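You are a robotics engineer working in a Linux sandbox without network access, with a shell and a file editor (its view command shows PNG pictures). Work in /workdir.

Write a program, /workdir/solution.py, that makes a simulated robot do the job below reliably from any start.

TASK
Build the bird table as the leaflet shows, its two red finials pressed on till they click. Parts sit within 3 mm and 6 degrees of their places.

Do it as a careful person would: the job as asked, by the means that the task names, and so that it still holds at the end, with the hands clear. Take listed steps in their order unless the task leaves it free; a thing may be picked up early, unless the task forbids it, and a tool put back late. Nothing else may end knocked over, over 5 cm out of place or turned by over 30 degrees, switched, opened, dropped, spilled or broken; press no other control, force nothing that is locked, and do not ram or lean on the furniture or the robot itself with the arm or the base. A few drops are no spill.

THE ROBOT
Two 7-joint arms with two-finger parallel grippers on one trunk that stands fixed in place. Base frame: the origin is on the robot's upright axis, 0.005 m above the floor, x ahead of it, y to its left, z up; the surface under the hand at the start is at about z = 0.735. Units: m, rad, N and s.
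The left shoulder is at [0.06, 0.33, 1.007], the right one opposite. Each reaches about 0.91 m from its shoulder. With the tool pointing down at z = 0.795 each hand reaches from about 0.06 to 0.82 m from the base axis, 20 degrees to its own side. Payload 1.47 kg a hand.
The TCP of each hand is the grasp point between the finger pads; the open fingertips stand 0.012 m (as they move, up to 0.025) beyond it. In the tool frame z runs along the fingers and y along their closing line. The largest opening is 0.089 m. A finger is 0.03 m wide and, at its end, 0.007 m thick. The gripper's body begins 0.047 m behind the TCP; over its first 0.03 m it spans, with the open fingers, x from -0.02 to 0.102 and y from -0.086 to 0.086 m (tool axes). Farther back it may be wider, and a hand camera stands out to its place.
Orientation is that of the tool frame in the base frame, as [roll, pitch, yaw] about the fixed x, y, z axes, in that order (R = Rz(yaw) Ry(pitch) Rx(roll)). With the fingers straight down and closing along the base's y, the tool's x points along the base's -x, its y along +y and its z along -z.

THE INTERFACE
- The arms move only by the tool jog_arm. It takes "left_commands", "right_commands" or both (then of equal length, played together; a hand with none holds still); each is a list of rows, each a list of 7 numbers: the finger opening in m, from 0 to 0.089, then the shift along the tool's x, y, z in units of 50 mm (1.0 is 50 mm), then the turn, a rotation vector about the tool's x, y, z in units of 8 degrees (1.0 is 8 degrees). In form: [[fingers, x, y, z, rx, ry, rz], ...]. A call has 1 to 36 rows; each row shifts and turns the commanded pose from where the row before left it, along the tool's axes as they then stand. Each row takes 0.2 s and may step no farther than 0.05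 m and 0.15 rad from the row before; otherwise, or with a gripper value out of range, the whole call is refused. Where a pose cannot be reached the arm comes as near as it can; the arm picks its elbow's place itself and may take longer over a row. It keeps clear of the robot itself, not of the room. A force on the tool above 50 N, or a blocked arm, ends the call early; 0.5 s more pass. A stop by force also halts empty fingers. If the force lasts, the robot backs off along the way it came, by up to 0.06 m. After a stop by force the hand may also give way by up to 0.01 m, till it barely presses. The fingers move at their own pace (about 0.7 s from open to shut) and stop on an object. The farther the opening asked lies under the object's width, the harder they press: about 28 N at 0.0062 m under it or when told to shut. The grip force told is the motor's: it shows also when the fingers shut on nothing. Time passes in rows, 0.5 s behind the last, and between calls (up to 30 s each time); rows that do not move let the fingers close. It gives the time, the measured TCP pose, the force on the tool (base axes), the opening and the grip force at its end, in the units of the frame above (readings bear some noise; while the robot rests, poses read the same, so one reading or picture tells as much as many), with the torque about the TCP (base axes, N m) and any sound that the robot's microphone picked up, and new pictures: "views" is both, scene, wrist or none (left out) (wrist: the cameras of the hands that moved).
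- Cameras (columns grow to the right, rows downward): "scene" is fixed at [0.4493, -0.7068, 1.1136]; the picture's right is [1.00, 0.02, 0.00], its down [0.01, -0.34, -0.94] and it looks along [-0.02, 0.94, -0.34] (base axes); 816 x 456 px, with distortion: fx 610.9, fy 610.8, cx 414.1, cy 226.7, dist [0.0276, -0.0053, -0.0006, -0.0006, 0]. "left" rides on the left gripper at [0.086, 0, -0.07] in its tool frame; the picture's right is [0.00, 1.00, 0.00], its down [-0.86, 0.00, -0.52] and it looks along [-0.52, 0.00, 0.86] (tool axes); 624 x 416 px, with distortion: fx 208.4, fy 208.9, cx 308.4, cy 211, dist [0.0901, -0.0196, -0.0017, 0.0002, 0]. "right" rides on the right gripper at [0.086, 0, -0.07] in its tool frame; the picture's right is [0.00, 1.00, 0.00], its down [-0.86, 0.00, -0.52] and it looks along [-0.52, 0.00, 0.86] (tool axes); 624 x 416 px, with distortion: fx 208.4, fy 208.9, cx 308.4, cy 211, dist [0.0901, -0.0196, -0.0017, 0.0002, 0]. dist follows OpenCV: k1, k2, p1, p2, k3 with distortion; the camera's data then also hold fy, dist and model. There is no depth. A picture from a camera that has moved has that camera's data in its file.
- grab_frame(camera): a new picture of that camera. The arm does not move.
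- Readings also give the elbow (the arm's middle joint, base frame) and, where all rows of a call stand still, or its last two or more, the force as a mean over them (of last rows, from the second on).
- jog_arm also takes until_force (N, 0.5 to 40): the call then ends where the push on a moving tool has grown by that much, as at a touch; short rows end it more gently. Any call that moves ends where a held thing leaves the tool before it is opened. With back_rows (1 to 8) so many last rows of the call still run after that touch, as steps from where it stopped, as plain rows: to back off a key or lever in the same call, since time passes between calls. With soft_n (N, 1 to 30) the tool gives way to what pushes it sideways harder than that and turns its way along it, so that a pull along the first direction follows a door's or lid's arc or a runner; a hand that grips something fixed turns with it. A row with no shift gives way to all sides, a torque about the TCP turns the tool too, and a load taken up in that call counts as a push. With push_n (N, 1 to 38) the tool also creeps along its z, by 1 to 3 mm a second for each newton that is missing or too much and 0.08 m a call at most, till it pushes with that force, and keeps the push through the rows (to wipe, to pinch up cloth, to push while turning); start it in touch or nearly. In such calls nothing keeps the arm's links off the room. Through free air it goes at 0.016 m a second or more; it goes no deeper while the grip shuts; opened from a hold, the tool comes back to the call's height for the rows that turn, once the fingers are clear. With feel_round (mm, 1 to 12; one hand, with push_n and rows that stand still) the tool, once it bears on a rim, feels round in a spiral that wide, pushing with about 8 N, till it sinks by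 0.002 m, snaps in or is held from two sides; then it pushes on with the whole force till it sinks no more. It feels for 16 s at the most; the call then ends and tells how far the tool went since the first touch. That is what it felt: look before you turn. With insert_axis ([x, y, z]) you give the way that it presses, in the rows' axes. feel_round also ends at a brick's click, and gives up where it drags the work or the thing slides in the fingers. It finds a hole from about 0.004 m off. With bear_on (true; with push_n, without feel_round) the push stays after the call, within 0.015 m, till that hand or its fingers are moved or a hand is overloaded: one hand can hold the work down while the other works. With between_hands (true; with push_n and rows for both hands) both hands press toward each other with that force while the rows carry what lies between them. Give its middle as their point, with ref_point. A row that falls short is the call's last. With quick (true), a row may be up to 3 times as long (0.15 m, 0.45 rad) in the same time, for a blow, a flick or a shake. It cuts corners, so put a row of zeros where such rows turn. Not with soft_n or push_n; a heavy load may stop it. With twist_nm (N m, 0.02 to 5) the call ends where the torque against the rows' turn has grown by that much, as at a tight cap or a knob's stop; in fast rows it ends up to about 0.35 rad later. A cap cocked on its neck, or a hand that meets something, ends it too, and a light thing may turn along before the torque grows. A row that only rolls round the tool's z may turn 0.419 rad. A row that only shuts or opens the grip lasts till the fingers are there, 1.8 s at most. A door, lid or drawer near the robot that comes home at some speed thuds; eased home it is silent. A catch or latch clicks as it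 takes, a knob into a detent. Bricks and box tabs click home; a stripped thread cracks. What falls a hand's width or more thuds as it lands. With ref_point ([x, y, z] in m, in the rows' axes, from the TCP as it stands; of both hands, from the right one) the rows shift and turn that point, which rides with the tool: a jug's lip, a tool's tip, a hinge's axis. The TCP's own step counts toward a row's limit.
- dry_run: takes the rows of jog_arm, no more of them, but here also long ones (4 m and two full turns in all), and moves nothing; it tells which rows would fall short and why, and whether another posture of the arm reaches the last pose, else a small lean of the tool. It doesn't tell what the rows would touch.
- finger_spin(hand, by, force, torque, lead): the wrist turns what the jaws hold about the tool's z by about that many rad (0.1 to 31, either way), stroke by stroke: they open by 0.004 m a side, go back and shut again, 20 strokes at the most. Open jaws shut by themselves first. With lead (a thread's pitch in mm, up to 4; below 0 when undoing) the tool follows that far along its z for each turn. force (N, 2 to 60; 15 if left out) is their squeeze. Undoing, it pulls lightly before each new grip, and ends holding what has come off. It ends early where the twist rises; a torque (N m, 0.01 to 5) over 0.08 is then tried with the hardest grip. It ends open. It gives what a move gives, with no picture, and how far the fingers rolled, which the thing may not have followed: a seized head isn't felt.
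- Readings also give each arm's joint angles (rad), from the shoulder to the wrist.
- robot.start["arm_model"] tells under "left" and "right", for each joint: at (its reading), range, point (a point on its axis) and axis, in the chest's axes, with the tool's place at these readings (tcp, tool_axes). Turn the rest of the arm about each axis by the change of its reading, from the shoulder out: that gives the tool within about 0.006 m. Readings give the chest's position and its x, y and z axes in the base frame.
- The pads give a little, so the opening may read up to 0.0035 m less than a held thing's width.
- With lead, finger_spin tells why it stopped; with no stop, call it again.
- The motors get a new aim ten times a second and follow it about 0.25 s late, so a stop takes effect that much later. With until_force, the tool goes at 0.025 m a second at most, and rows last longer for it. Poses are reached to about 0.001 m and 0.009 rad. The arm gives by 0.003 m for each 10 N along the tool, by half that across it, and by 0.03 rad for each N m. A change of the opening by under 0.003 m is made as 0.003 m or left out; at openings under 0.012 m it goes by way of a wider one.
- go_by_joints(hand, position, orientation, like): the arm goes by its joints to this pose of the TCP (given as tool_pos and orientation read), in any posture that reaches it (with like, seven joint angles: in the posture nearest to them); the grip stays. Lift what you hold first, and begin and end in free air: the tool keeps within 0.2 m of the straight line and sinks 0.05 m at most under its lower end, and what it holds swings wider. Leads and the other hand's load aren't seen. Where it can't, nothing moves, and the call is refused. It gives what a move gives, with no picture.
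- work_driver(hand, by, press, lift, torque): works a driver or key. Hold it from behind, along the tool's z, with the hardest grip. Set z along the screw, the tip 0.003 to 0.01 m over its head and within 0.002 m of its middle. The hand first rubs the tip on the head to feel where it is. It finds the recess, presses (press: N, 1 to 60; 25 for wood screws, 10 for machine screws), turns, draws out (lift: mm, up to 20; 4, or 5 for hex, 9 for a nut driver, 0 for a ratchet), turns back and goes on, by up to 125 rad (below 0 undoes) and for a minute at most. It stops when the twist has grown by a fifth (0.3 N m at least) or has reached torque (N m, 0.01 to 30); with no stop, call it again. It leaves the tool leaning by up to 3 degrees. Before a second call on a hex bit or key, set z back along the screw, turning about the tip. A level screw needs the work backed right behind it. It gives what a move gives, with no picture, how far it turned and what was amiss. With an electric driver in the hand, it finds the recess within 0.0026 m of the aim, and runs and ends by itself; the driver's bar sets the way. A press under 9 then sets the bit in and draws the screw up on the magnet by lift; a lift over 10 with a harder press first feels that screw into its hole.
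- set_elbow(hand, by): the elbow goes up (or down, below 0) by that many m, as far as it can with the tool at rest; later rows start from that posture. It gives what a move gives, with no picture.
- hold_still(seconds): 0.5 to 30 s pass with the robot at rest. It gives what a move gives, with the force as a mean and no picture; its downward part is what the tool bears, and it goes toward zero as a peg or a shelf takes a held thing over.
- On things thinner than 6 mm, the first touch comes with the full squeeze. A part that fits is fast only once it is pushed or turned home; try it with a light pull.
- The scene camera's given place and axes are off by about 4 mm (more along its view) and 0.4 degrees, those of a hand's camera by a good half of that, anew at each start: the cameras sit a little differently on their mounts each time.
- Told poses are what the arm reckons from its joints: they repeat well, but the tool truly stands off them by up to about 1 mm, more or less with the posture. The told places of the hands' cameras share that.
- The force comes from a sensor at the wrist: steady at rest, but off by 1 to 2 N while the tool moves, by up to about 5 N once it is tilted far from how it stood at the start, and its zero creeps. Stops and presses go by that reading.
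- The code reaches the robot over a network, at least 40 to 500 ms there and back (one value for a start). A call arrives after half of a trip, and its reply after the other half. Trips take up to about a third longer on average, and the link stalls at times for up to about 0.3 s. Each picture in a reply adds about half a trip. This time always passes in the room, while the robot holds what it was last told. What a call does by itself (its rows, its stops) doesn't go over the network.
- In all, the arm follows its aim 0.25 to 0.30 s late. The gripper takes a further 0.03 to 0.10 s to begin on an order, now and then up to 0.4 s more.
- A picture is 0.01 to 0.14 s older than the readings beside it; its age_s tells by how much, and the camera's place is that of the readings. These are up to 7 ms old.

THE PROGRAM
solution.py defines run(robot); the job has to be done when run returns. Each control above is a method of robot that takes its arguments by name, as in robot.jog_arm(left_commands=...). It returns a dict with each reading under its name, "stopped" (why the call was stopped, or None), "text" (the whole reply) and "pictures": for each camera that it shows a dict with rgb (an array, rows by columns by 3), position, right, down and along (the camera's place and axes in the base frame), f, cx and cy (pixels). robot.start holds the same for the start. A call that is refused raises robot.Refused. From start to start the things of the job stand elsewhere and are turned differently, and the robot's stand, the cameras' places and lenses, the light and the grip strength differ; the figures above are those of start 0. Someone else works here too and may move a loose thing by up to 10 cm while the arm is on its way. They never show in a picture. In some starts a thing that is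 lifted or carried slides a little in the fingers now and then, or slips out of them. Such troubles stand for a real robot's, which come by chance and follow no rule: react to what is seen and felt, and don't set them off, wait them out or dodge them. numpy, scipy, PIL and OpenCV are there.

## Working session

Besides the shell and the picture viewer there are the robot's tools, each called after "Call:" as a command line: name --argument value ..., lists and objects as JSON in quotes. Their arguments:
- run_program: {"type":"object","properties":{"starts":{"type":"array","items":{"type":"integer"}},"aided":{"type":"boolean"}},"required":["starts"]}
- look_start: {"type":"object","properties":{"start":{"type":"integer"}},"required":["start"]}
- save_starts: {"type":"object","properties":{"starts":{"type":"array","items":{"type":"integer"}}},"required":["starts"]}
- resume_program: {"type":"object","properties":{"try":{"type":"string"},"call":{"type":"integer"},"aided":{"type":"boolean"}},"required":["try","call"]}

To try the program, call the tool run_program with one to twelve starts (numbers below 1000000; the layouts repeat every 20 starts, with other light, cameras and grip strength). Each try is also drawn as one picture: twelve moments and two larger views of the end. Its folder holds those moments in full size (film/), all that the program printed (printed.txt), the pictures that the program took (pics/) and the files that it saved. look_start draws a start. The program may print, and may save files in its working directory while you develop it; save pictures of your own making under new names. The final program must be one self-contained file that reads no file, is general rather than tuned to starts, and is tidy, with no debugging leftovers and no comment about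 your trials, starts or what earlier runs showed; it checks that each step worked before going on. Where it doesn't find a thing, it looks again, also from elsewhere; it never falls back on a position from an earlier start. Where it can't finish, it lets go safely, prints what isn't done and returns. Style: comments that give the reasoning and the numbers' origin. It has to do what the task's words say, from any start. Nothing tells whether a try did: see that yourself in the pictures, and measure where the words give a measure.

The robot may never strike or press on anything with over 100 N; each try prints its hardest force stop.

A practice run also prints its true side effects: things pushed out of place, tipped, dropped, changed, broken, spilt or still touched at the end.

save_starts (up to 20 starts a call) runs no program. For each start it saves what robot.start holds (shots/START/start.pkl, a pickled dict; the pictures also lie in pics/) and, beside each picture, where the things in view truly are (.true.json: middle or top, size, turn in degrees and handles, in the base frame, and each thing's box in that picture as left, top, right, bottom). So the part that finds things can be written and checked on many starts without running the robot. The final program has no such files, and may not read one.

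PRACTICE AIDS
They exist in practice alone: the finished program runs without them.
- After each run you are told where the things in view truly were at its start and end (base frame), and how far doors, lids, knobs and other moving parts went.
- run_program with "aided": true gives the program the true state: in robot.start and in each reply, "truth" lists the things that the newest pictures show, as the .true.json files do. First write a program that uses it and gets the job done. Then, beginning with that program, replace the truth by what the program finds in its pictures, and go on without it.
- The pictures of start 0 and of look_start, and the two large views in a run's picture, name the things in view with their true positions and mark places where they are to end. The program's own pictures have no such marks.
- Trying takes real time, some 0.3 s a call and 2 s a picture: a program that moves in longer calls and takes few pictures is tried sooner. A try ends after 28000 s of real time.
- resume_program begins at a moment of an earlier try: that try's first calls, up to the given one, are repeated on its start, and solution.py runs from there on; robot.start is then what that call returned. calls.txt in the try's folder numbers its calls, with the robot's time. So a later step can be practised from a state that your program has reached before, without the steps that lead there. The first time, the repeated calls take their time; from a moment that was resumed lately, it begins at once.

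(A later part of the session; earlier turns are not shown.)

```bash
cd /workdir/dev; cat src/10_geometry.py src/20_shape.py src/25_kit.py
```

```text
import collections
import copy
import functools
import itertools

import cv2
import numpy as np
from scipy.spatial import ConvexHull
from scipy.spatial.transform import Rotation

MM = 1e-3
DEG = np.pi / 180
X, Y, Z = np.eye(3)


# ----------------------------------------------------------------------------
# Poses (4 x 4 matrices)
# ----------------------------------------------------------------------------

def pose(rotation=np.eye(3), position=(0, 0, 0)):
    T = np.eye(4)
    T[:3, :3], T[:3, 3] = rotation, position
    return T


def shift(vector):
    return pose(position=vector)


def turn(vector):
    return pose(cv2.Rodrigues(np.array(vector, float))[0])


def turn_onto(a, b):
    """The shortest turn that takes the direction a to b."""
    axis = np.cross(a, b) + 1e-9 * np.cross(a, (0.1, 1, 0))  # opposites need some axis too
    return turn(axis / np.linalg.norm(axis) * np.arccos(np.clip(a @ b, -1, 1)))


def turn_about(point, vector):
    return shift(point) @ turn(vector) @ shift(np.negative(point))


def inverse(T):
    return pose(T[:3, :3].T, -T[:3, :3].T @ T[:3, 3])


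def moved(T, points):
    return points @ T[:3, :3].T + T[:3, 3]


def nudged(T, step):
    """T after a step (shift, rotation vector) along its own axes."""
    return T @ shift(step[:3]) @ turn(step[3:])


def step_between(A, B):
    """The step along A's axes that leads to B."""
    D = inverse(A) @ B
    return np.r_[D[:3, 3], Rotation.from_matrix(D[:3, :3]).as_rotvec()]


def stations(A, B, count):
    """The poses that cut the straight way from A to B into count steps."""
    way = step_between(A, B)
    return [nudged(A, way * i / count) for i in range(count + 1)]


def norm(vectors):
    return np.linalg.norm(vectors, axis=-1)


def unit(vectors):
    return vectors / (norm(vectors)[..., None] + 1e-12)


def spread(shift_mm, turn_deg):
    """Six standard deviations of a pose; either argument is one value or three."""
    return np.r_[np.ones(3) * shift_mm * MM, np.ones(3) * turn_deg * DEG]


def pointing_down(position, yaw, pitch=0.0):
    """A tool pose with the fingers down, whose camera looks out along yaw.

    A positive pitch swings the fingers back, so the camera looks more steeply down.
    """
    return shift(position) @ turn(Z * yaw) @ turn(Y * (np.pi + pitch))


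# ----------------------------------------------------------------------------
# Shapes
# ----------------------------------------------------------------------------

CREASE, OUTLINE, MOUTH = range(3)  # kinds of edge; a mouth is the rim of a hole or groove
SIDES = 10                         # round solids count as prisms of this many sides


class Shape:
    """A rigid thing, described in mm and kept in m.

    edges   points on sharp edges, for the cameras to find
    limbs   points on the axes of round pieces, whose outline depends on the viewpoint
    solids  convex pieces (as planes), which hide things and take up room
    skin    points on the surface, for keeping clear of it
    """

    def __init__(self, name, colour, flips=(), is_round=False):
        self.name, self.colour = name, colour
        self.flips = flips              # axes about which half a turn leaves it the same
        self.is_round = is_round        # any turn about z leaves it the same
        self.axis = Z if is_round else X
        self.edges = np.zeros((0, 13))  # point, tangent, both faces' normals, is a mouth
        self.limbs = np.zeros((0, 8))   # point, axis, radius, slope of the radius
        self.knobs = []                 # centres and radii of balls
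        self.solids = np.zeros((0, SIDES + 2, 4))
        self.bounds = np.zeros((0, 4))  # a sphere round each solid
        self.skin = np.zeros((0, 3))
        self.corners = np.zeros((0, 3))
        self.bulk = np.zeros((0, 3))    # points well inside the solids

    def _edge(self, points, tangents, first, second, mouth):
        columns = np.broadcast_arrays(points * MM, tangents, first, second)
        rows = np.c_[np.hstack(columns), np.full(len(points), mouth)]
        self.edges = np.vstack([self.edges, rows])

    def _line(self, a, b, first, second, mouth=False):
        # The count grows with the root of the length, so short ends have their say too.
        count = int(1.3 * np.sqrt(norm(b - a)) - 0.5)
        along = (np.arange(count)[:, None] + 0.8) / (count + 0.6)
        self._edge(a + along * (b - a), unit(b - a), first, second, mouth)

    def _solid(self, corners):
        corners = corners * MM
        planes = ConvexHull(corners).equations
        alike = planes[:, :3] @ planes[:, :3].T > 0.9999
        planes = planes[np.unique(alike.argmax(1))]
        self.solids = np.vstack([self.solids, np.resize(planes, (1, SIDES + 2, 4))])
        self.corners = np.vstack([self.corners, corners])
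        middle = corners.mean(0)
        self.bounds = np.vstack([self.bounds, np.r_[middle, norm(corners - middle).max()]])
        inner = np.linspace(middle, corners[::len(corners) // 8 | 1], 4, False)
        self.bulk = np.vstack([self.bulk, inner.reshape(-1, 3)])

    @staticmethod
    def _between(a, b, pitch=4.0):
        return np.linspace(a, b, int(np.max(norm(b - a)) / pitch) + 2)

    @staticmethod
    def _spokes(frame, count):
        angles = np.arange(count)[:, None] * 2 * np.pi / count
        return np.cos(angles) * frame[:3, 0] + np.sin(angles) * frame[:3, 1]

    def prism(self, outline, depth, frame=pose(), pieces=None):
        """An anticlockwise outline in the frame's xy, drawn out evenly along its z.

        pieces lists the corners of its convex parts, where it has several.
        """
        flat = moved(frame, np.c_[outline, np.zeros(len(outline))])
        axis = frame[:3, 2]
        half = axis * depth / 2
        ahead = np.roll(flat, -1, 0)
        walls = unit(np.cross(ahead - flat, axis))
        for i, (a, b) in enumerate(zip(flat, ahead)):
            self._line(a + half, b + half, axis, walls[i])
            self._line(a - half, b - half, -axis, walls[i])
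            self._line(a - half, a + half, walls[i - 1], walls[i])
            wall = self._between(self._between(a, b) - half, self._between(a, b) + half, 6.0)
            self.skin = np.vstack([self.skin, wall.reshape(-1, 3) * MM])
        for piece in pieces or [range(len(flat))]:
            self._solid(np.vstack([flat[list(piece)] + half, flat[list(piece)] - half]))
        return self

    def block(self, length, width, height, at=(0, 0, 0)):
        """A box whose underside's middle is at `at`."""
        outline = np.array([(-1, -1), (1, -1), (1, 1), (-1, 1)]) * (length / 2, width / 2)
        return self.prism(outline, height, shift(at + Z * height / 2))

    def turned(self, profile, rims, frame=pose()):
        """A round piece from (radius, height) pairs going up; rims are its sharp corners."""
        profile = np.array(profile, float)
        origin, axis = frame[:3, 3], frame[:3, 2]
        runs = unit(np.diff(profile, axis=0))
        normals = np.vstack([(0, -1), runs[:, ::-1] * (1, -1), (0, 1)])
        for i in rims:
            radius, height = profile[i]
            spokes = self._spokes(frame, 2 * int(2.6 * np.sqrt(radius) + 0.5))
            below, above = (spokes * n[0] + axis * n[1] for n in normals[i:i + 2])
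            self._edge(origin + axis * height + spokes * radius, np.cross(axis, spokes),
                       above, below, False)
        for (r0, h0), (r1, h1) in zip(profile, profile[1:]):
            spokes = self._spokes(frame, 4 * int(r0 / 2 + 2))
            wall = self._between(spokes * r0 + axis * h0, spokes * r1 + axis * h1)
            self.skin = np.vstack([self.skin, (origin + wall.reshape(-1, 3)) * MM])
            count = int((h1 - h0) / 3 + 0.3)
            for t in (np.arange(count) + 0.5) / max(count, 1):
                point, radius = origin + axis * (h0 + t * (h1 - h0)), r0 + t * (r1 - r0)
                limb = np.r_[point * MM, axis, radius * MM, (r1 - r0) / (h1 - h0)]
                self.limbs = np.vstack([self.limbs, limb])
            if count:
                spokes = self._spokes(frame, SIDES)
                self._solid(origin + np.vstack([spokes * r0 + axis * h0, spokes * r1 + axis * h1]))
        return self

    def knob(self, at, radius):
        """A ball. Its outline is always a circle, so its cones need no limbs."""
        angles, limbs = np.array([35, 72, 108, 140, 170]) * DEG, self.limbs
        self.turned(radius * np.c_[np.sin(angles), -np.cos(angles)], [], shift(at))
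        self.limbs = limbs
        self.knobs.append((np.multiply(at, MM), radius * MM))
        return self

    def hole(self, at, diameter, facing=Z):
        spokes = self._spokes(pose(), 2 * int(2.6 * np.sqrt(diameter / 2) + 0.5))
        self._edge(at + spokes * diameter / 2, np.cross(Z, spokes), facing, -spokes, True)
        return self

    def groove(self, at, length, width):
        ends = at + np.array([(-1, -1, 0), (1, -1, 0), (1, 1, 0), (-1, 1, 0)]) * (length, width, 0) / 2
        for a, b in zip(ends, np.roll(ends, -1, 0)):
            self._line(a, b, Z, unit(np.cross(Z, b - a)), True)
        return self

    def centre(self):
        return (self.skin.min(0) + self.skin.max(0)) / 2

    def radius(self):
        return norm(self.skin - self.centre).max()

    def twins(self):
        """The moves that bring the shape back onto itself."""
        if self.is_round:
            return [turn(Z * angle * DEG) for angle in range(0, 360, 15)]
        return [pose()] + [turn_about(self.centre, axis * np.pi) for axis in self.flips]

    def rests(self):
        """The ways it can lie on a flat top, as turns: upright first, then the lowest ones."""
        planes = ConvexHull(self.skin).equations
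        depths = planes[:, :3] @ self.centre + planes[:, 3]
        feet = self.centre - depths[:, None] * planes[:, :3]
        stable = (feet @ planes[:, :3].T + planes[:, 3]).max(1) < 0.01 * MM
        rests = [pose()]
        for up in -planes[stable, :3][np.argsort(-depths[stable])]:
            if not any(self.same_way_up(up, rest[2, :3]) for rest in rests):
                rests.append(turn_onto(up, Z))
        return rests

    def same_way_up(self, one, other):
        if self.is_round:
            return abs(one[2] - other[2]) < 0.15
        return any(one @ twin[:3, :3] @ other > 0.98 for twin in self.twins)

    def apart(self, A, B):
        """How far the shape's ends move from pose A to the nearest pose that looks like B."""
        ends = self.centre + self.radius * np.array([Z, -Z] if self.is_round else [X, -X, Z / 4])
        twins = self.twins[:1] if self.is_round else self.twins
        return min(norm(moved(A, ends) - moved(B @ twin, ends)).max() for twin in twins)

    def yaw_period(self, up):
        if self.is_round and abs(up[2]) > 0.9:
            return 0.0
        return np.pi if any(abs(axis @ up) > 0.9 for axis in self.flips) else 2 * np.pi

    def seen_from_above(self, up, count=72):
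        """Points, directions and radii (0 for sharp ones) of edges that any high view shows."""
        points, tangents, first, second = (self.edges[:, i:i + 3] for i in (0, 3, 6, 9))
        shown = (first @ up > 0.3) | ((second @ up > 0.3) & (self.edges[:, 12] == 0))
        shown &= ~self.hides(up * 10, points, -0.25 * MM)
        rows = np.vstack([np.c_[points, tangents, np.zeros(len(points))][shown],
                          self.limbs[:, :7], self.limbs[:, :7] * (1, 1, 1, 1, 1, 1, -1)])
        for centre, radius in self.knobs:
            ways = self._spokes(turn_onto(Z, up), 16)
            rows = np.vstack([rows, np.c_[np.tile(centre, (16, 1)), ways, np.full(16, radius)]])
        weights = np.cumsum(np.where(np.abs(rows[:, 3:6] @ self.axis) < 0.9, 2, 1))  # ends tell more
        rows = rows[np.searchsorted(weights, np.linspace(1, weights[-1], min(count, weights[-1])))]
        return rows[:, :3], rows[:, 3:6], rows[:, 6]

    def contour(self, eye):
        """Edges that face the eye: points, tangents, directions off the material, kinds."""
        points, tangents, first, second = (self.edges[:, i:i + 3] for i in (0, 3, 6, 9))
        mouth = self.edges[:, 12] > 0
        sight = unit(eye - points)
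        a, b = (sight * first).sum(1), (sight * second).sum(1)
        shown = np.where(mouth, a > 0.2, (a > 0) | (b > 0))
        kinds = np.where(mouth, MOUTH, np.where((a > 0) & (b > 0), CREASE, OUTLINE))
        outward = np.where(mouth[:, None], second, first + second)
        found = [(points[shown], tangents[shown], outward[shown], kinds[shown])]

        # A cone's outline runs where its surface normal is square to the line of sight.
        centre, axis, radius, slope = np.split(self.limbs, [3, 6, 7], 1)
        along = ((eye - centre) * axis).sum(1, keepdims=True)
        across = eye - centre - along * axis
        cosine = (radius + slope * along) / (norm(across)[:, None] + 1e-9)
        shown = np.abs(cosine[:, 0]) < 0.9
        sine = np.sqrt(1 - np.minimum(cosine ** 2, 1))
        near = unit(across)
        side = np.cross(axis, near)
        for spoke in (cosine * near + sine * side, cosine * near - sine * side):
            found.append(((centre + radius * spoke)[shown], unit(axis + slope * spoke)[shown],
                          spoke[shown], np.full(shown.sum(), OUTLINE)))
        for centre, radius in self.knobs:
            sight = unit(eye - centre)
            spokes = self._spokes(turn_onto(Z, sight), 24)
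            found.append((centre + radius * spokes, np.cross(sight, spokes), spokes,
                          np.full(len(spokes), OUTLINE)))
        return [np.concatenate(column) for column in zip(*found)]

    def hides(self, eye, points, margin):
        """Which points lie behind the solids, grown by margin (all in the shape's frame)."""
        rays = points - eye
        to_bound = self.bounds[:, :3] - eye
        miss = norm(to_bound) ** 2 - np.maximum(unit(rays) @ to_bound.T, 0) ** 2
        ray, solid = np.nonzero(miss < (self.bounds[:, 3] + abs(margin)) ** 2)
        room = (margin - self.solids[..., 3] - self.solids[..., :3] @ eye)[solid]
        speed = np.einsum("nkj,nj->nk", self.solids[solid, :, :3], rays[ray]) + 1e-12
        enter = np.where(speed < 0, room / speed, 0).max(1)
        leave = np.where(speed > 0, room / speed, 1).min(1)
        hit = (enter > 0) & (enter < np.minimum(leave, 1))  # a camera looks out of its own case
        return np.bincount(ray[hit], minlength=len(points)) > 0


class Body:
    """A thing at a place. A held one has its hand, and T is then given in the tool's frame."""

    def __init__(self, shape, T, hand=None):
        self.shape, self.T, self.hand = shape, T, hand
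        self.belief = 1.0  # a loose part has the credit with which it was found

    @property
    def centre(self):
        return moved(self.T, self.shape.centre)

    @property
    def corners(self):
        return moved(self.T, self.shape.corners)

    def distance(self, points, solids=slice(None)):
        """How far each point lies outside the solids, at least (below 0: inside)."""
        planes = self.shape.solids[solids].reshape(-1, 4) @ inverse(self.T)
        heights = planes[:, :3] @ points.T + planes[:, 3:]
        return heights.reshape(-1, SIDES + 2, len(points)).max(1).min(0)

    def gap_to(self, other, enough):
        """The room between two bodies, or enough if there is more."""
        if norm(self.centre - other.centre) > self.shape.radius + other.shape.radius + enough:
            return enough
        mine, theirs = self.shape.bounds, other.shape.bounds
        spans = norm(moved(self.T, mine[:, None, :3]) - moved(other.T, theirs[:, :3]))
        close = spans < mine[:, 3:] + theirs[:, 3] + enough
        if not close.any():
            return enough
        return min(enough, other.distance(self.corners, close.any(0)).min(),
                   self.distance(moved(other.T, other.shape.skin), close.any(1)).min())

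    def overlaps(self, other):
        """Whether much of one body lies inside the other; a tenon in its hole does not count."""
        return norm(self.centre - other.centre) < self.shape.radius + other.shape.radius and any(
            np.mean(a.distance(moved(b.T, b.shape.bulk)) < 0) > 0.27
            for a, b in ((self, other), (other, self)))

    def seen_at(self, view):
        return view.tools[self.hand] @ self.T if self.hand else self.T


# ----------------------------------------------------------------------------
# The kit. Sizes are in mm, measured on the parts in close pictures.
# A part's origin is the middle of the face it stands on when built, x along its length.
# ----------------------------------------------------------------------------

UPRIGHT = turn(X * 90 * DEG)   # for outlines drawn in x and z
HALF_TURN = turn(Z * 180 * DEG)
ROOF_PITCH = 28 * DEG
TRAY_HEIGHT = 11.1 * MM
RAIL_HEIGHT = 6 * MM           # of the strips on the trays
CATCH = 3 * MM                 # a finial stands so high on its catch till it is pressed


def add_dowel(shape, height, frame):
    shape.turned([(3.45, 0), (3.45, height - 1.2), (2.5, height)], [2], frame)


def floor_shape():
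    shape = Shape("floor", "wood").block(200, 150, 18)
    for side in (-1, 1):
        shape.hole((80 * side, 55, 18), 10).hole((80 * side, -55, 18), 10)
        shape.groove((0, 64 * side, 18), 124.4, 8.3).groove((89 * side, 0, 18), 8.3, 74.4)
    return shape.hole((-30, 0, 18), 49.7).hole((38, 0, 18), 7.8)


def gable_shape():
    outline = [(-70, 0), (70, 0), (70, 9.7), (7.3, 43), (7.3, 27.7),
               (-7.3, 27.7), (-7.3, 43), (-70, 9.7)]
    shape = Shape("gable", "wood", [Z])
    shape.prism(outline, 18, UPRIGHT, [(0, 1, 2, 4, 5, 7), (2, 3, 4), (5, 6, 7)])
    for side in (-1, 1):
        add_dowel(shape, 15, shift((49.6 * side, 0, 20.6)) @ turn(Y * side * ROOF_PITCH))
        shape.hole((55 * side, 0, 0), 10.6, -Z)
    return shape


def ridge_shape():
    right = [(70.5, 0), (70.5, 6.1), (89.5, 6.1), (89.5, 0), (104, 0), (104, 30)]
    outline = right + [(-x, z) for x, z in right[::-1]]
    shape = Shape("ridge beam", "wood", [Z])
    shape.prism(outline, 14, UPRIGHT, [(0, 1, 10, 11), (2, 3, 4, 5), (6, 7, 8, 9), (2, 5, 6, 9)])
    for side in (-1, 1):
        add_dowel(shape, 23, shift((60 * side, 0, 30)))
    return shape


def drilled_board(name, colour, size, hole_x, diameter, flips=(X, Y, Z)):
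    shape = Shape(name, colour, flips).block(*size)
    for x in (-hole_x, hole_x):
        shape.hole((x, 0, size[2]), diameter).hole((x, 0, 0), diameter, -Z)
    return shape


def panel_shape():
    shape = drilled_board("roof panel", "green", (216, 92, 8), 80, 8.1, flips=())
    for x in (-56, 0, 56):
        shape.block(13.6, 73.4, 11.8, (x, -9, 8))  # the battens run out at the eaves, -y
    return shape


def post_shape():
    lower = [(10, 0), (10, 15.5), (7.8, 19.5), (9.7, 23), (7.5, 28), (9.5, 41)]
    upper = [(radius, 90 - height) for radius, height in lower[::-1]]
    profile = [(3.8, -14), (5, -12.5), (5, 0)] + lower + upper + [(5, 90), (5, 114.5), (3.8, 116)]
    return Shape("post", "wood", is_round=True).turned(profile, [0, 1, 3, 14, 17])


def small_parts_tray():
    shape = Shape("tray of small parts", "grey").block(329.6, 299.6, 11.1)
    shape.block(27.5, 27.5, 14, (40, -120, 11.1))  # the peg's stand
    for x, y, gap, length in [(-143, 72, 7.5, 74), (-100, 72, 7.5, 74), (-143, -65, 7.5, 44),
                              (-100, -65, 7.5, 44), (143, 36, 10.5, 104)]:
        for side in (-1, 1):
            shape.block(4, length, 5, (x + side * gap, y, 11.1))  # rails beside thin parts
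    return shape


def roof_tray():
    shape = Shape("tray of roof parts", "grey").block(329.6, 299.6, 11.1)
    shape.block(240, 30, 15, (-15, -126, 11.1))  # the posts' rack
    return shape.block(48, 8, 6, (112, -46, 11.1)).block(48, 8, 6, (112, 114, 11.1))


def leaflet_shape():
    leaning = turn(X * 60 * DEG)
    return Shape("leaflet", "grey").prism([(-210, 0), (210, 0), (210, 305), (-210, 305)], 3, leaning)


FLOOR = floor_shape()
LONG_SLAT = Shape("long slat", "wood", [X, Y, Z]).block(123.6, 7.9, 29.9)
SHORT_SLAT = Shape("short slat", "wood", [X, Y, Z]).block(73.6, 7.9, 29.9)
DISH = Shape("seed dish", "blue", is_round=True).turned(
    [(23, 0), (23.8, 7.5), (26.85, 25.1), (26, 26.1)], [0, 2])
PEG = Shape("apple peg", "wood", is_round=True).turned(
    [(2.6, -13), (3.7, -10), (3.7, 0), (7.95, 0.8), (7.95, 15.7), (5.2, 20.3), (4.9, 45.5),
     (1.9, 58)], [0, 3, 4, 7])
POST = post_shape()
BEAM = drilled_board("wall plate", "wood", (192, 18, 16), 80, 10.4)
GABLE = gable_shape()
RIDGE = ridge_shape()
PANEL = panel_shape()
CAP = drilled_board("ridge cap", "white", (215.6, 36, 12), 60, 8.1)
FINIAL = Shape("finial", "red", is_round=True).turned(
    [(8.8, 0.4), (8.8, 12.9), (5.2, 15)], [0, 1]).knob((0, 0, 23.2), 8.35).hole((0, 0, 0.4), 7, -Z)
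BARE_TRAY = Shape("tray", "grey", [Z]).block(329.6, 299.6, 11.1)
TRAYS = {small_parts_tray(): (PEG, DISH, FINIAL), roof_tray(): (POST,)}  # with their landmarks
LEAFLET = leaflet_shape()
LEAFLET_STAND = Shape("leaflet's stand", "grey").prism(
    [(-2, 0), (165, 0), (165, 264), (151, 264)], 420, turn(Z * 90 * DEG) @ UPRIGHT)


def holds_along(spots, y, z, axis, width):
    """Holds at spots along a bar, and at their mirror images. Off the middle it pivots sooner."""
    return [((x, y, z), axis, width, abs(x) / 30) for x in sorted({*spots, *np.negative(spots)})]


# Where a part may be held: a point that the pads cover, the line along which they close,
# the width there, and a cost. The holds along z are for parts that lie on their side.
HOLDS = {
    LONG_SLAT: holds_along((0, 45), 0, 24, Y, 7.9) + holds_along((0, 45), 2, 15, Z, 29.9),
    SHORT_SLAT: holds_along((0, 25), 0, 24, Y, 7.9) + holds_along((0, 25), 2, 15, Z, 29.9),
    BEAM: holds_along((0, 45, 80), 0, 10.5, Y, 18) + holds_along((0, 45, 80), 3, 8, Z, 16),
    GABLE: (holds_along((0,), 0, 22, Y, 18) + holds_along((40,), 0, 14, Y, 18)
            + holds_along((0,), 4, 21.5, Z, 43) + holds_along((0,), 4, 21.5, -Z, 43)),
    RIDGE: (holds_along((0, 40, 90), 0, 22, Y, 14)
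            + holds_along((0, 35), 3, 15, Z, 30) + holds_along((0, 35), 3, 15, -Z, 30)),
    PANEL: holds_along((0, 56), 0, 15.3, X, 13.6) + holds_along((0, 56), 0, 15.3, -X, 13.6),
    CAP: holds_along((0, 40, 85), 0, 7.3, Y, 36) + holds_along((0, 45), 12, 6, Z, 12),
    DISH: [((0, 0, 23), Y, 53.6, 0), ((0, 0, 8), Y, 50.5, 9)],  # the second when upside down
    PEG: [((0, 0, 11), Y, 16, 0), ((0, 0, 38), Y, 9.9, 1)],
    POST: [((0, 0, 80), Y, 20, 0), ((0, 0, 104), Y, 10, 2), ((0, 0, 10), Y, 20, 3)],
    FINIAL: [((0, 0, 7.5), Y, 17.8, 0), ((0, 0, 23.2), Y, 16.8, 2),
             ((0, 0, 16), Z, 31.3, 3), ((0, 0, 16), -Z, 31.3, 3)],
}
WITH_TENON = (PEG, POST)  # it is too narrow a foot to stand on

# A place in the bird table: the part's pose in the floor's frame, how far it is let in
# along its own z, and the kind of part that takes it.
Place = collections.namedtuple("Place", "shape T depth mate")


def places(shape, at, depth, mate, turned=pose(), paired=True):
    """A place, with its like half a turn round the floor."""
    first = shift(np.multiply(at, MM)) @ turned
    return [Place(shape, T, depth * MM, mate) for T in [first, HALF_TURN @ first][:1 + paired]]


CROSSWISE = turn(Z * 90 * DEG)
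STEPS = [  # in the leaflet's order
    places(SHORT_SLAT, (89, 0, 10), 8, FLOOR, CROSSWISE),
    places(LONG_SLAT, (0, 64, 10), 8, FLOOR),
    places(PEG, (38, 0, 18), 13, FLOOR, paired=False),
    places(DISH, (-30, 0, 12), 6, FLOOR, paired=False),
    places(POST, (80, 55, 18), 14, FLOOR) + places(POST, (80, -55, 18), 14, FLOOR),
    places(BEAM, (0, 55, 108), 26, POST),
    places(GABLE, (80, 0, 124), 10, POST, CROSSWISE),
    places(RIDGE, (0, 0, 145.8), 21, GABLE, paired=False),
    places(PANEL, (0, -49.6, 144.6), 15, GABLE, turn(X * ROOF_PITCH)),
    places(CAP, (0, 0, 175.8), 23, RIDGE, paired=False),
    places(FINIAL, (60, 0, 187.8), 11, RIDGE),
]
PLACES = [place for step in STEPS for place in step]


# ----------------------------------------------------------------------------
# The gripper
# ----------------------------------------------------------------------------

WIDE_OPEN = 0.089


def fingertip(opening):
    """How far the fingertips stand beyond the TCP: each finger swings on a 55 mm link."""
    return 0.0255 - 0.055 + np.sqrt(0.055 ** 2 - (opening / 2 - 0.009) ** 2)


def housing_shape():
    shape = Shape("gripper", "black")
    shape.prism([(-40, -150), (40, -150), (21, -47), (-21, -47)], 104, UPRIGHT)    # motor case
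    shape.prism([(-56, -115), (-28, -115), (-28, -74), (-56, -74)], 36, UPRIGHT)   # plug
    shape.turned([(125, -310), (125, -195), (50, -194), (50, -150)], [])           # wrist
    return shape.prism([(34, -125), (88, -98), (105, -79), (92, -62), (72, -72), (34, -110)],
                       32, UPRIGHT)                                                # camera


@functools.lru_cache(maxsize=None)
def gripper_shape(opening_mm):
    shape = housing_shape()
    pad, tip = opening_mm / 2, fingertip(opening_mm * MM) / MM
    for frame in (turn(Z * 90 * DEG) @ UPRIGHT, turn(Z * -90 * DEG) @ UPRIGHT):
        for outline, width in [([(0, -41), (7, -41), (7, 0), (0, 0)], 30),         # pad
                               ([(7, -41), (13, -41), (13, -8), (7, -8)], 15),     # its backing
                               ([(0, -60), (30, -78), (44, -72), (19, -36), (0, -36)], 28)]:
            shape.prism(np.add(outline, (pad, tip)), width, frame)
    return shape


HOUSING = housing_shape()
```

```bash
cd /workdir/dev; cat src/30_view.py src/35_fit.py src/40_search.py
```

```text
# ----------------------------------------------------------------------------
# Pictures, and fitting shapes to their edges
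# ----------------------------------------------------------------------------

# Brightness and two colour differences; those count more, as grain and shadows leave them alone.
CHANNELS = np.array([[0.33, 0.34, 0.33], [0.6, 0.0, -0.6], [-0.35, 0.7, -0.35]], np.float32)


def sample(image, pixels, interpolation=cv2.INTER_LINEAR):
    """The image's values at an (n, m, 2) array of pixels."""
    runs = np.array_split(pixels.astype(np.float32), pixels.shape[1] // 30000 + 1, 1)
    return np.hstack([cv2.remap(image, run, None, interpolation, borderMode=cv2.BORDER_REPLICATE)
                      for run in runs])  # OpenCV takes under 32767 columns at a time


class View:
    """One picture, with the pose of its camera and of the hands at that moment."""

    def __init__(self, picture, mount, tools, grippers):
        self.rgb = np.asarray(picture["rgb"])
        self.focal = np.array([picture["f"], picture.get("fy", picture["f"])])
        self.middle = np.array([picture["cx"], picture["cy"]])
        self.lens = [float(k) for k in picture.get("dist", np.zeros(5))]
        axes = np.array([picture["right"], picture["down"], picture["along"]]).T
        self.told = pose(Rotation.from_matrix(axes).as_matrix(), picture["position"])
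        self.mount = mount          # the camera's error on its mount, shared by its views
        self.slack = np.zeros(6)    # what the arm's own error adds in this posture
        self.tools, self.grippers = tools, grippers
        image = cv2.GaussianBlur(self.rgb.astype(np.float32) @ CHANNELS.T, (0, 0), 0.6)
        self.dx, self.dy = (np.rint(cv2.Scharr(image, -1, *order) / 2).astype(np.int16)
                            for order in ((1, 0), (0, 1)))  # in 1/16 grey level a pixel
        # Most of a picture is plain surface, so the median gradient tells its grain.
        self.grain = float(np.median(norm(self.dx[::4, ::4]))) + 5

    @property
    def T(self):
        return nudged(self.told, self.mount + self.slack)

    def project(self, points):
        local = moved(inverse(self.T), points)
        depth = np.maximum(local[..., 2], 1e-3)
        x, y = local[..., 0] / depth, local[..., 1] / depth
        k1, k2, p1, p2, k3 = self.lens
        r2 = np.minimum(x * x + y * y, 3.5)  # the lens model folds back beyond the corners
        gain = 1 + r2 * (k1 + r2 * (k2 + r2 * k3)) + np.clip(2 * (p1 * y + p2 * x), -0.1, 0.1)
        return np.stack([x * gain + p2 * r2, y * gain + p1 * r2], -1) * self.focal + self.middle

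    def rays(self, pixels):
        flat = cv2.undistortPoints(((pixels - self.middle) / self.focal)[None], np.eye(3),
                                   np.array(self.lens)).reshape(-1, 2)
        return unit(np.c_[flat, np.ones(len(flat))]) @ self.T[:3, :3].T

    def frames(self, pixels, border=4):
        rows, columns = self.rgb.shape[:2]
        u, v = pixels[..., 0], pixels[..., 1]
        return (u > border) & (v > border) & (u < columns - 1 - border) & (v < rows - 1 - border)

    def hidden(self, points, bodies, margin):
        eye = self.T[:3, 3]
        behind = np.zeros(len(points), bool)
        rays = unit(points - eye)
        for body in bodies if len(points) else []:
            T = body.seen_at(self)
            towards = moved(T, body.shape.centre) - eye
            if towards @ towards - max((rays @ towards).max(), 0) ** 2 < body.shape.radius ** 2:
                back = inverse(T)
                behind |= body.shape.hides(moved(back, eye), moved(back, points), margin)
        return behind

    def range_for(self, shape):
        """Farther off, a slat is under 3 px wide, or a large thing under 100 px across."""
        return self.focal[0] * max(2.6 * MM, shape.radius / 50)

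    def shows(self, points, shape):
        shown = self.frames(self.project(points))
        shown &= norm(points - self.told[:3, 3]) < self.range_for(shape)
        shown[shown] = ~self.hidden(points[shown], self.grippers, 0.8 * MM)
        return shown

    def without(self, bodies, cover=()):
        """A copy with the edges of known bodies rubbed out, so that nothing else borrows them."""
        kept = np.ones(self.rgb.shape[:2], np.uint8)
        for body in bodies:
            trace = Trace(self, body, [*bodies, *cover], 0)
            if len(trace):
                # Along an edge the points lie up to 11 mm apart.
                stroke = trace.normals[:, ::-1] * (1, -1) * norm(trace.gain)[:, None] * 5 * MM
                ends = np.stack([trace.pixels - stroke, trace.pixels + stroke], 1)
                cv2.polylines(kept, np.rint(ends).astype(np.int32), False, 0, 2)
        plain = copy.copy(self)
        plain.dx, plain.dy = self.dx * kept[..., None], self.dy * kept[..., None]
        return plain


class Trace:
    """A body's visible edges in one view, and the picture's edges found across them."""

    def __init__(self, view, body, others, reach):
        self.view, self.body = view, body
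        T = body.seen_at(view)
        eye = moved(inverse(T), view.T[:3, 3])
        local, tangents, outward, kinds = body.shape.contour(eye)
        points = moved(T, local)
        keep = ~body.shape.hides(eye, local, -0.25 * MM)
        self.possible = keep.sum()
        keep[keep] = view.shows(points[keep], body.shape)
        # Sight lines end 4 mm early, so that what a body stands on does not hide its foot.
        ends = points[keep] + 4 * MM * unit(view.told[:3, 3] - points[keep])
        keep[keep] = ~view.hidden(ends, [other for other in others if other is not body], 0.8 * MM)
        points, tangents, outward = points[keep], tangents[keep], outward[keep]
        self.points, self.kinds, self.keep = points, kinds[keep], keep
        if not len(points):
            return
        probes = view.project(points[:, None] + np.vstack([np.zeros(3), np.eye(3) * 1e-4]))
        self.pixels = probes[:, 0]
        flow = (probes[:, 1:] - probes[:, :1]) / 1e-4
        normals = unit(np.einsum("nij,ni->nj", flow, tangents @ T[:3, :3].T))[:, ::-1] * (1, -1)
        gain = np.einsum("nij,nj->ni", flow, normals)
        sign = np.where((gain * (outward @ T[:3, :3].T)).sum(1) < 0, -1, 1)[:, None]
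        self.normals = normals * sign  # in the picture, pointing off the material
        self.gain = gain * sign        # pixels along the normal for each m that the point moves
        self._measure(reach)

    def __len__(self):
        return len(self.points)

    def _measure(self, reach):
        steps = np.arange(-reach - 1, reach + 1.1, 1.0)
        line = self.pixels[:, None] + self.normals[:, None] * steps[:, None]
        nx, ny = self.normals[:, 0, None, None], self.normals[:, 1, None, None]
        aside = self.normals[:, None, ::-1] * (0.7, -0.7)
        dx, dy = (sum(sample(image, line + s * aside, cv2.INTER_CUBIC) for s in (-1, 1)) / 2
                  for image in (self.view.dx, self.view.dy))
        across, along = dx * nx + dy * ny, dy * nx - dx * ny
        size = norm(across)
        before, here, after = size[:, :-2], size[:, 1:-1], size[:, 2:]
        peak = (here > before) & (here >= after)
        peak &= (self.kinds != MOUTH)[:, None] | (across[:, 1:-1, 0] < 0)  # holes are dark
        curve = np.minimum(before - 2 * here + after, -1e-6)
        self.offsets = steps[1:-1] + np.where(peak, 0.5 * (before - after) / curve, 0)
        energy = np.maximum(here ** 2 - 4 * norm(along)[:, 1:-1] ** 2, 0) * peak
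        self.quality = energy / (energy + (3 * self.view.grain) ** 2)
        self.strength = np.sqrt(energy)

    def match(self, expected, tolerance):
        """For each point the likeliest edge near the expected offset: its miss and weight."""
        misses = self.offsets - np.reshape(expected, (-1, 1))
        nearness = np.exp(-0.5 * (misses / tolerance) ** 2)
        best = (self.quality * np.sqrt(self.strength) * nearness).argmax(1)
        rows = np.arange(len(self))
        return misses[rows, best], (self.quality * nearness)[rows, best]

    def leverage(self, frame):
        """Pixels that each point moves for a step of the given frame, which carries it."""
        moment = np.cross(self.points - frame[:3, 3], self.gain)
        return np.hstack([self.gain @ frame[:3, :3], moment @ frame[:3, :3]])


class Freedom:
    """Bodies that may move as one in a fit, by sigma along the axes of frame."""

    def __init__(self, bodies, sigma, frame=None):
        self.bodies, self.sigma = bodies, sigma
        self.frame = shift(bodies[0].centre) if frame is None else frame
        self.step = np.zeros(6)
        self.origins = [inverse(self.frame) @ body.T for body in bodies]

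    def apply(self):
        for body, origin in zip(self.bodies, self.origins):
            body.T = nudged(self.frame, self.step) @ origin


def resting(body):
    """The freedom of a thing at rest. Only long ones tilt, by lying on a rail or an edge."""
    tilt = 0.05 if body.shape.is_round and abs(body.T[2, 2]) > 0.999 else 2
    return Freedom([body], spread(5, (tilt, tilt, 2 + 0.3 / body.shape.radius)))


EDGE_NOISE = 0.6  # px; single points scatter by 0.25, but those along one edge err together


def fit(views, freedoms, scenery, reach=6, calibrate=False):
    """Move bodies until their edges lie on the pictures' edges, from up to reach px away.

    With calibrate, the errors of the cameras' mounts and of the arms' poses are fitted too.
    """
    unknowns = {id(free.step): (free.step, free.sigma) for free in freedoms}
    for view in views if calibrate else []:
        unknowns[id(view.mount)] = (view.mount, spread(3, 0.3))
        unknowns[id(view.slack)] = (view.slack, spread(0.3, 0.05))
    columns = {key: np.arange(6) + 6 * i for i, key in enumerate(unknowns)}
    stiffness = np.concatenate([sigma for _, sigma in unknowns.values()]) ** -2.0
    tolerance = reach * 0.6
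    while tolerance > 0.45:
        equations = []
        for view, free in itertools.product(views, freedoms):
            for body in free.bodies:
                trace = Trace(view, body, scenery, max(2, round(tolerance / 0.6)))
                if not len(trace):
                    continue
                frame = body.seen_at(view) @ inverse(body.T) @ nudged(free.frame, free.step)
                J, keys = trace.leverage(frame), [free.step]
                if calibrate:
                    camera = -trace.leverage(view.T)
                    J = np.hstack([J, camera, camera * (body.hand is None)])
                    keys += [view.mount, view.slack]
                equations.append((trace, J, np.concatenate([columns[id(key)] for key in keys])))
        so_far = np.concatenate([value for value, _ in unknowns.values()])
        change = np.zeros(len(so_far))
        for _ in range(3):
            H, g = np.diag(stiffness), -stiffness * so_far
            for trace, J, index in equations:
                expected = J @ change[index]
                miss, weight = trace.match(expected, max(tolerance, 0.7))
                weighted = J.T * weight / EDGE_NOISE ** 2
                H[np.ix_(index, index)] += weighted @ J
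                g[index] += weighted @ (miss + expected)
            change = np.linalg.solve(H, g)
            tolerance *= 0.8
        for key, (value, _) in unknowns.items():
            value += change[columns[key]]
        for free in freedoms:
            free.apply()


def has_colour(rgb, colour):
    """Generous tests, as the light, the cameras and the paint all vary."""
    r, g, b = np.moveaxis(rgb + 4.0, -1, 0)
    return {"red": r > 1.55 * g,
            "blue": b > 1.12 * r,
            "green": (g > 1.04 * r) & (g > b),
            "white": (r < 1.45 * b) & (g > 100),
            "wood": (r > 1.03 * b) & (r > 0.98 * g),
            "grey": r < 1.4 * b}[colour]


CONVINCING = 0.45  # support: real things get 0.5 to 0.9, chance under 0.4
REFUTED = 0.28     # what is left to a thing that is not quite there; by the strict measure, chance
GONE = 0.14        # less than even a post seen end-on in the shade gets
UNLIKELY = 0.08    # how much better an odd pose must fit to be believed


def support(views, bodies, scenery, strict=False):
    """How well the pictures bear bodies out (0 to 1), and how many whole views of one they hold.

    Any long edge will pass for a part's side, so strict asks as much of its ends and shoulders.
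    """
    agreed, asked, shown = np.zeros(2), np.zeros(2), 0.0
    for view, body in itertools.product(views, bodies):
        trace = Trace(view, body, scenery, 2)
        if len(trace) < 6:
            continue
        weight = trace.match(0, 1.0)[1]
        if not body.hand:  # from so close, a glossy rim shows the colours that it mirrors
            inside = sample(view.rgb, (trace.pixels - 2 * trace.normals)[None])[0]
            weight *= np.where(has_colour(inside, body.shape.colour), 1, 0.3)
        # Two faces that meet in a crease are often lit alike, so a missing crease says little.
        counts = np.where(trace.kinds == CREASE, 0.3, 1)
        crosswise = np.abs(unit(trace.gain) @ body.seen_at(view)[:3, :3] @ body.shape.axis) > 0.35
        agreed += np.bincount(crosswise, weight * counts, 2)
        asked += np.bincount(crosswise, counts, 2)
        shown += len(trace) / trace.possible
    if strict:
        return np.sqrt(np.prod(agreed / (asked + 2))), shown
    return agreed.sum() / (asked.sum() + 2), shown


# ----------------------------------------------------------------------------
# Finding things anywhere on the table
# ----------------------------------------------------------------------------

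class Edgels:
    """A view's edge pixels: each is a ray, and a plane through it in which the edge must lie."""

    def __init__(self, view):
        edges = cv2.Canny(view.dx, view.dy, 1.5 * view.grain, 3 * view.grain, L2gradient=True)
        rows, columns = np.nonzero(edges)
        dx, dy = view.dx[rows, columns].astype(float), view.dy[rows, columns].astype(float)
        angle = 0.5 * np.arctan2(2 * (dx * dy).sum(1), (dx * dx - dy * dy).sum(1))
        across = np.c_[np.cos(angle), np.sin(angle)]
        pixels = np.c_[columns, rows].astype(float)
        energy = (dx * dx + dy * dy).sum(1)
        rays = view.rays(pixels)
        planes = unit(np.cross(rays, view.rays(pixels + across[:, ::-1] * (1, -1))))
        self.rays, self.planes = rays @ view.T[:3, :3], planes @ view.T[:3, :3]  # camera's axes
        self.quality = energy / (energy + (4 * view.grain) ** 2)
        self.quality[view.hidden(view.T[:3, 3] + 0.15 * rays, view.grippers, 1 * MM)] = 0
        self.sides = sample(view.rgb, np.array([pixels + 2 * across, pixels - 2 * across]))


class Sweep:
    """Scores every place and turn of a shape over a patch of the table.

    For one height and one direction, the edge pixels that could belong to such an edge are cast
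    onto a map of the patch, from all views. A pose's score is then a sum of shifted maps.
    """

    LAYER = TRAY_HEIGHT / 4
    FULL_MARK = 45  # for a clear edge in one view; those of five views fit into a byte
    MEMORY = 30e6   # bytes of maps kept

    def __init__(self, views, shape, low, high, pitch):
        self.views, self.shape, self.pitch = views, shape, pitch
        self.rim = int(shape.radius / pitch) + 2
        self.origin = np.array(low[:2]) - self.rim * pitch
        self.size = (np.subtract(high[:2], low[:2]) / pitch).astype(int) + 1
        self.maps, self.edgels = collections.OrderedDict(), []
        for view in views:
            edgels, back = Edgels(view), view.T[:3, :3].T
            tinted = has_colour(edgels.sides, shape.colour).any(0) & (edgels.quality > 0)
            self.edgels.append((view.T[:3, 3], view.range_for(shape), edgels.rays[tinted] @ back,
                                edgels.planes[tinted] @ back, edgels.quality[tinted]))

    def edge_map(self, key):
        if key not in self.maps:
            if len(self.maps) * np.prod(self.size + 2 * self.rim) > self.MEMORY:
                self.maps.popitem(last=False)
            height, direction, radius = key[0] * self.LAYER, unit(np.array(key[1:4])), key[4] * MM
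            total = np.zeros(self.size + 2 * self.rim, np.uint8)
            for eye, farthest, rays, planes, quality in self.edgels:
                chosen = np.abs(planes @ direction) < 0.25
                rays, planes = rays[chosen], planes[chosen]
                aside = rays @ np.cross(direction, np.eye(3))
                starts = eye + radius * unit(aside)  # from a round outline to its axis
                run = (height - starts[:, 2]) / np.minimum(rays[:, 2], -1e-3)
                cells = ((starts + rays * run[:, None])[:, :2] - self.origin) / self.pitch
                cells = np.rint(cells).astype(int)
                good = (np.abs(planes @ direction) < 0.28 * norm(aside)) & (run < farthest)
                good &= np.all((cells >= 0) & (cells < total.shape), 1)
                marks = np.zeros_like(total)
                marks[tuple(cells[good].T)] = quality[chosen][good] * self.FULL_MARK / 3
                total = cv2.add(total, marks + 2 * cv2.dilate(marks, None))
            self.maps[key] = total
        self.maps.move_to_end(key)
        return self.maps[key]

    def coverage(self, height):
        """How many of the views show each place."""
        axes = [(np.arange(0, n, 5) + self.rim + 2) * self.pitch for n in self.size]
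        grid = np.stack(np.meshgrid(*axes, [height], indexing="ij"), -1)[:, :, 0]
        points = grid.reshape(-1, 3) + np.r_[self.origin, 0]
        count = sum(view.shows(points, self.shape) for view in self.views).reshape(grid.shape[:2])
        width = self.rim // 5 * 2 + 1
        count = cv2.blur(count.astype(np.float32), (width, width))
        return cv2.resize(count, (int(self.size[1]), int(self.size[0])))

    def guesses(self, rest, level, count):
        """The best (score, pose) pairs for the shape lying on one face at one height."""
        shape = self.shape
        lying = rest @ shift(-shape.centre)
        lying[2, 3] += level - moved(lying, shape.skin)[:, 2].min()
        points, directions, radii = shape.seen_from_above(rest[2, :3])
        sweep = shape.yaw_period(rest[2, :3])
        yaws = np.linspace(0, sweep, int(sweep / min(2 * self.pitch / shape.radius, 0.2)) + 1, False)
        best = np.zeros(self.size, np.uint16)
        best_yaw = np.zeros(self.size)
        for yaw in yaws:
            T = turn(Z * yaw) @ lying
            places, ways = moved(T, points), directions @ T[:3, :3].T
            ways *= np.where(ways @ (1, 0.01, 0.001) < 0, -1, 1)[:, None]
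            keys = np.rint(np.c_[places[:, 2] / self.LAYER, ways * 4, radii / MM]).astype(int)
            cells = np.rint(places[:, :2] / self.pitch).astype(int) + self.rim
            score = np.zeros_like(best)
            for key, (i, j) in zip(keys.tolist(), cells.tolist()):
                score += self.edge_map(tuple(key))[i:i + len(best), j:j + best.shape[1]]
            best_yaw[score > best] = yaw
            best = np.maximum(best, score)
        seen = self.coverage(moved(lying, shape.centre)[2])
        score = best / (self.FULL_MARK * len(points) * (np.maximum(seen, 1) + 1.5))
        peaks = np.argwhere((score == cv2.dilate(score, np.ones((5, 5)))) & (score > 0))
        peaks = peaks[np.argsort(-score[tuple(peaks.T)])[:count]]
        return [(score[i, j], shift(np.r_[self.origin + (self.rim + np.r_[i, j]) * self.pitch, 0])
                 @ turn(Z * best_yaw[i, j]) @ lying) for i, j in peaks]


def search(views, shape, patch, rests, levels, scenery, follow=3, strict=False):
    """Yields (support, body) for each thing of this shape in a patch, the clearest first.

    For each way of lying and each level, so many of the sweep's best guesses are fitted.
    """
    pitch = np.clip(shape.radius / 15, 1.5 * MM, 3.5 * MM)
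    sweep = Sweep(views, shape, *patch, pitch)
    lists = [sweep.guesses(rest, level, 300) for rest in rests for level in levels]
    scenery = list(scenery)
    while True:
        guesses = []
        for ranked in lists:
            chosen = []
            for score, T in ranked:
                if (len(chosen) < follow
                        and all(shape.apart(T, other) > 4 * pitch for _, other in chosen)
                        and not any(map(Body(shape, T).overlaps, scenery))):
                    chosen.append((score, T))
            guesses += chosen
        found = []
        for score, T in guesses:
            if score < 0.6 * max(score for score, _ in guesses):
                continue
            # Many things look much the same either way round, so both ways are tried.
            turned = turn_about(moved(T, shape.centre), Z * np.pi) @ T
            for start in [T] + [turned] * int(shape.apart(T, turned) > 4 * pitch):
                body = Body(shape, start)
                fit(views, [resting(body)], scenery, reach=5)
                agreement, shown = support(views, [body], scenery, strict)
                if shown > 0.4 and not any(map(body.overlaps, scenery)):
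                    found.append((agreement, body))
        if not found:
            return
        best = max(found, key=lambda pair: pair[0])
        scenery.append(best[1])
        yield best


def patch_round(points, margin):
    points = np.reshape(points, (-1, 3))
    return points.min(0) - margin, points.max(0) + margin
```

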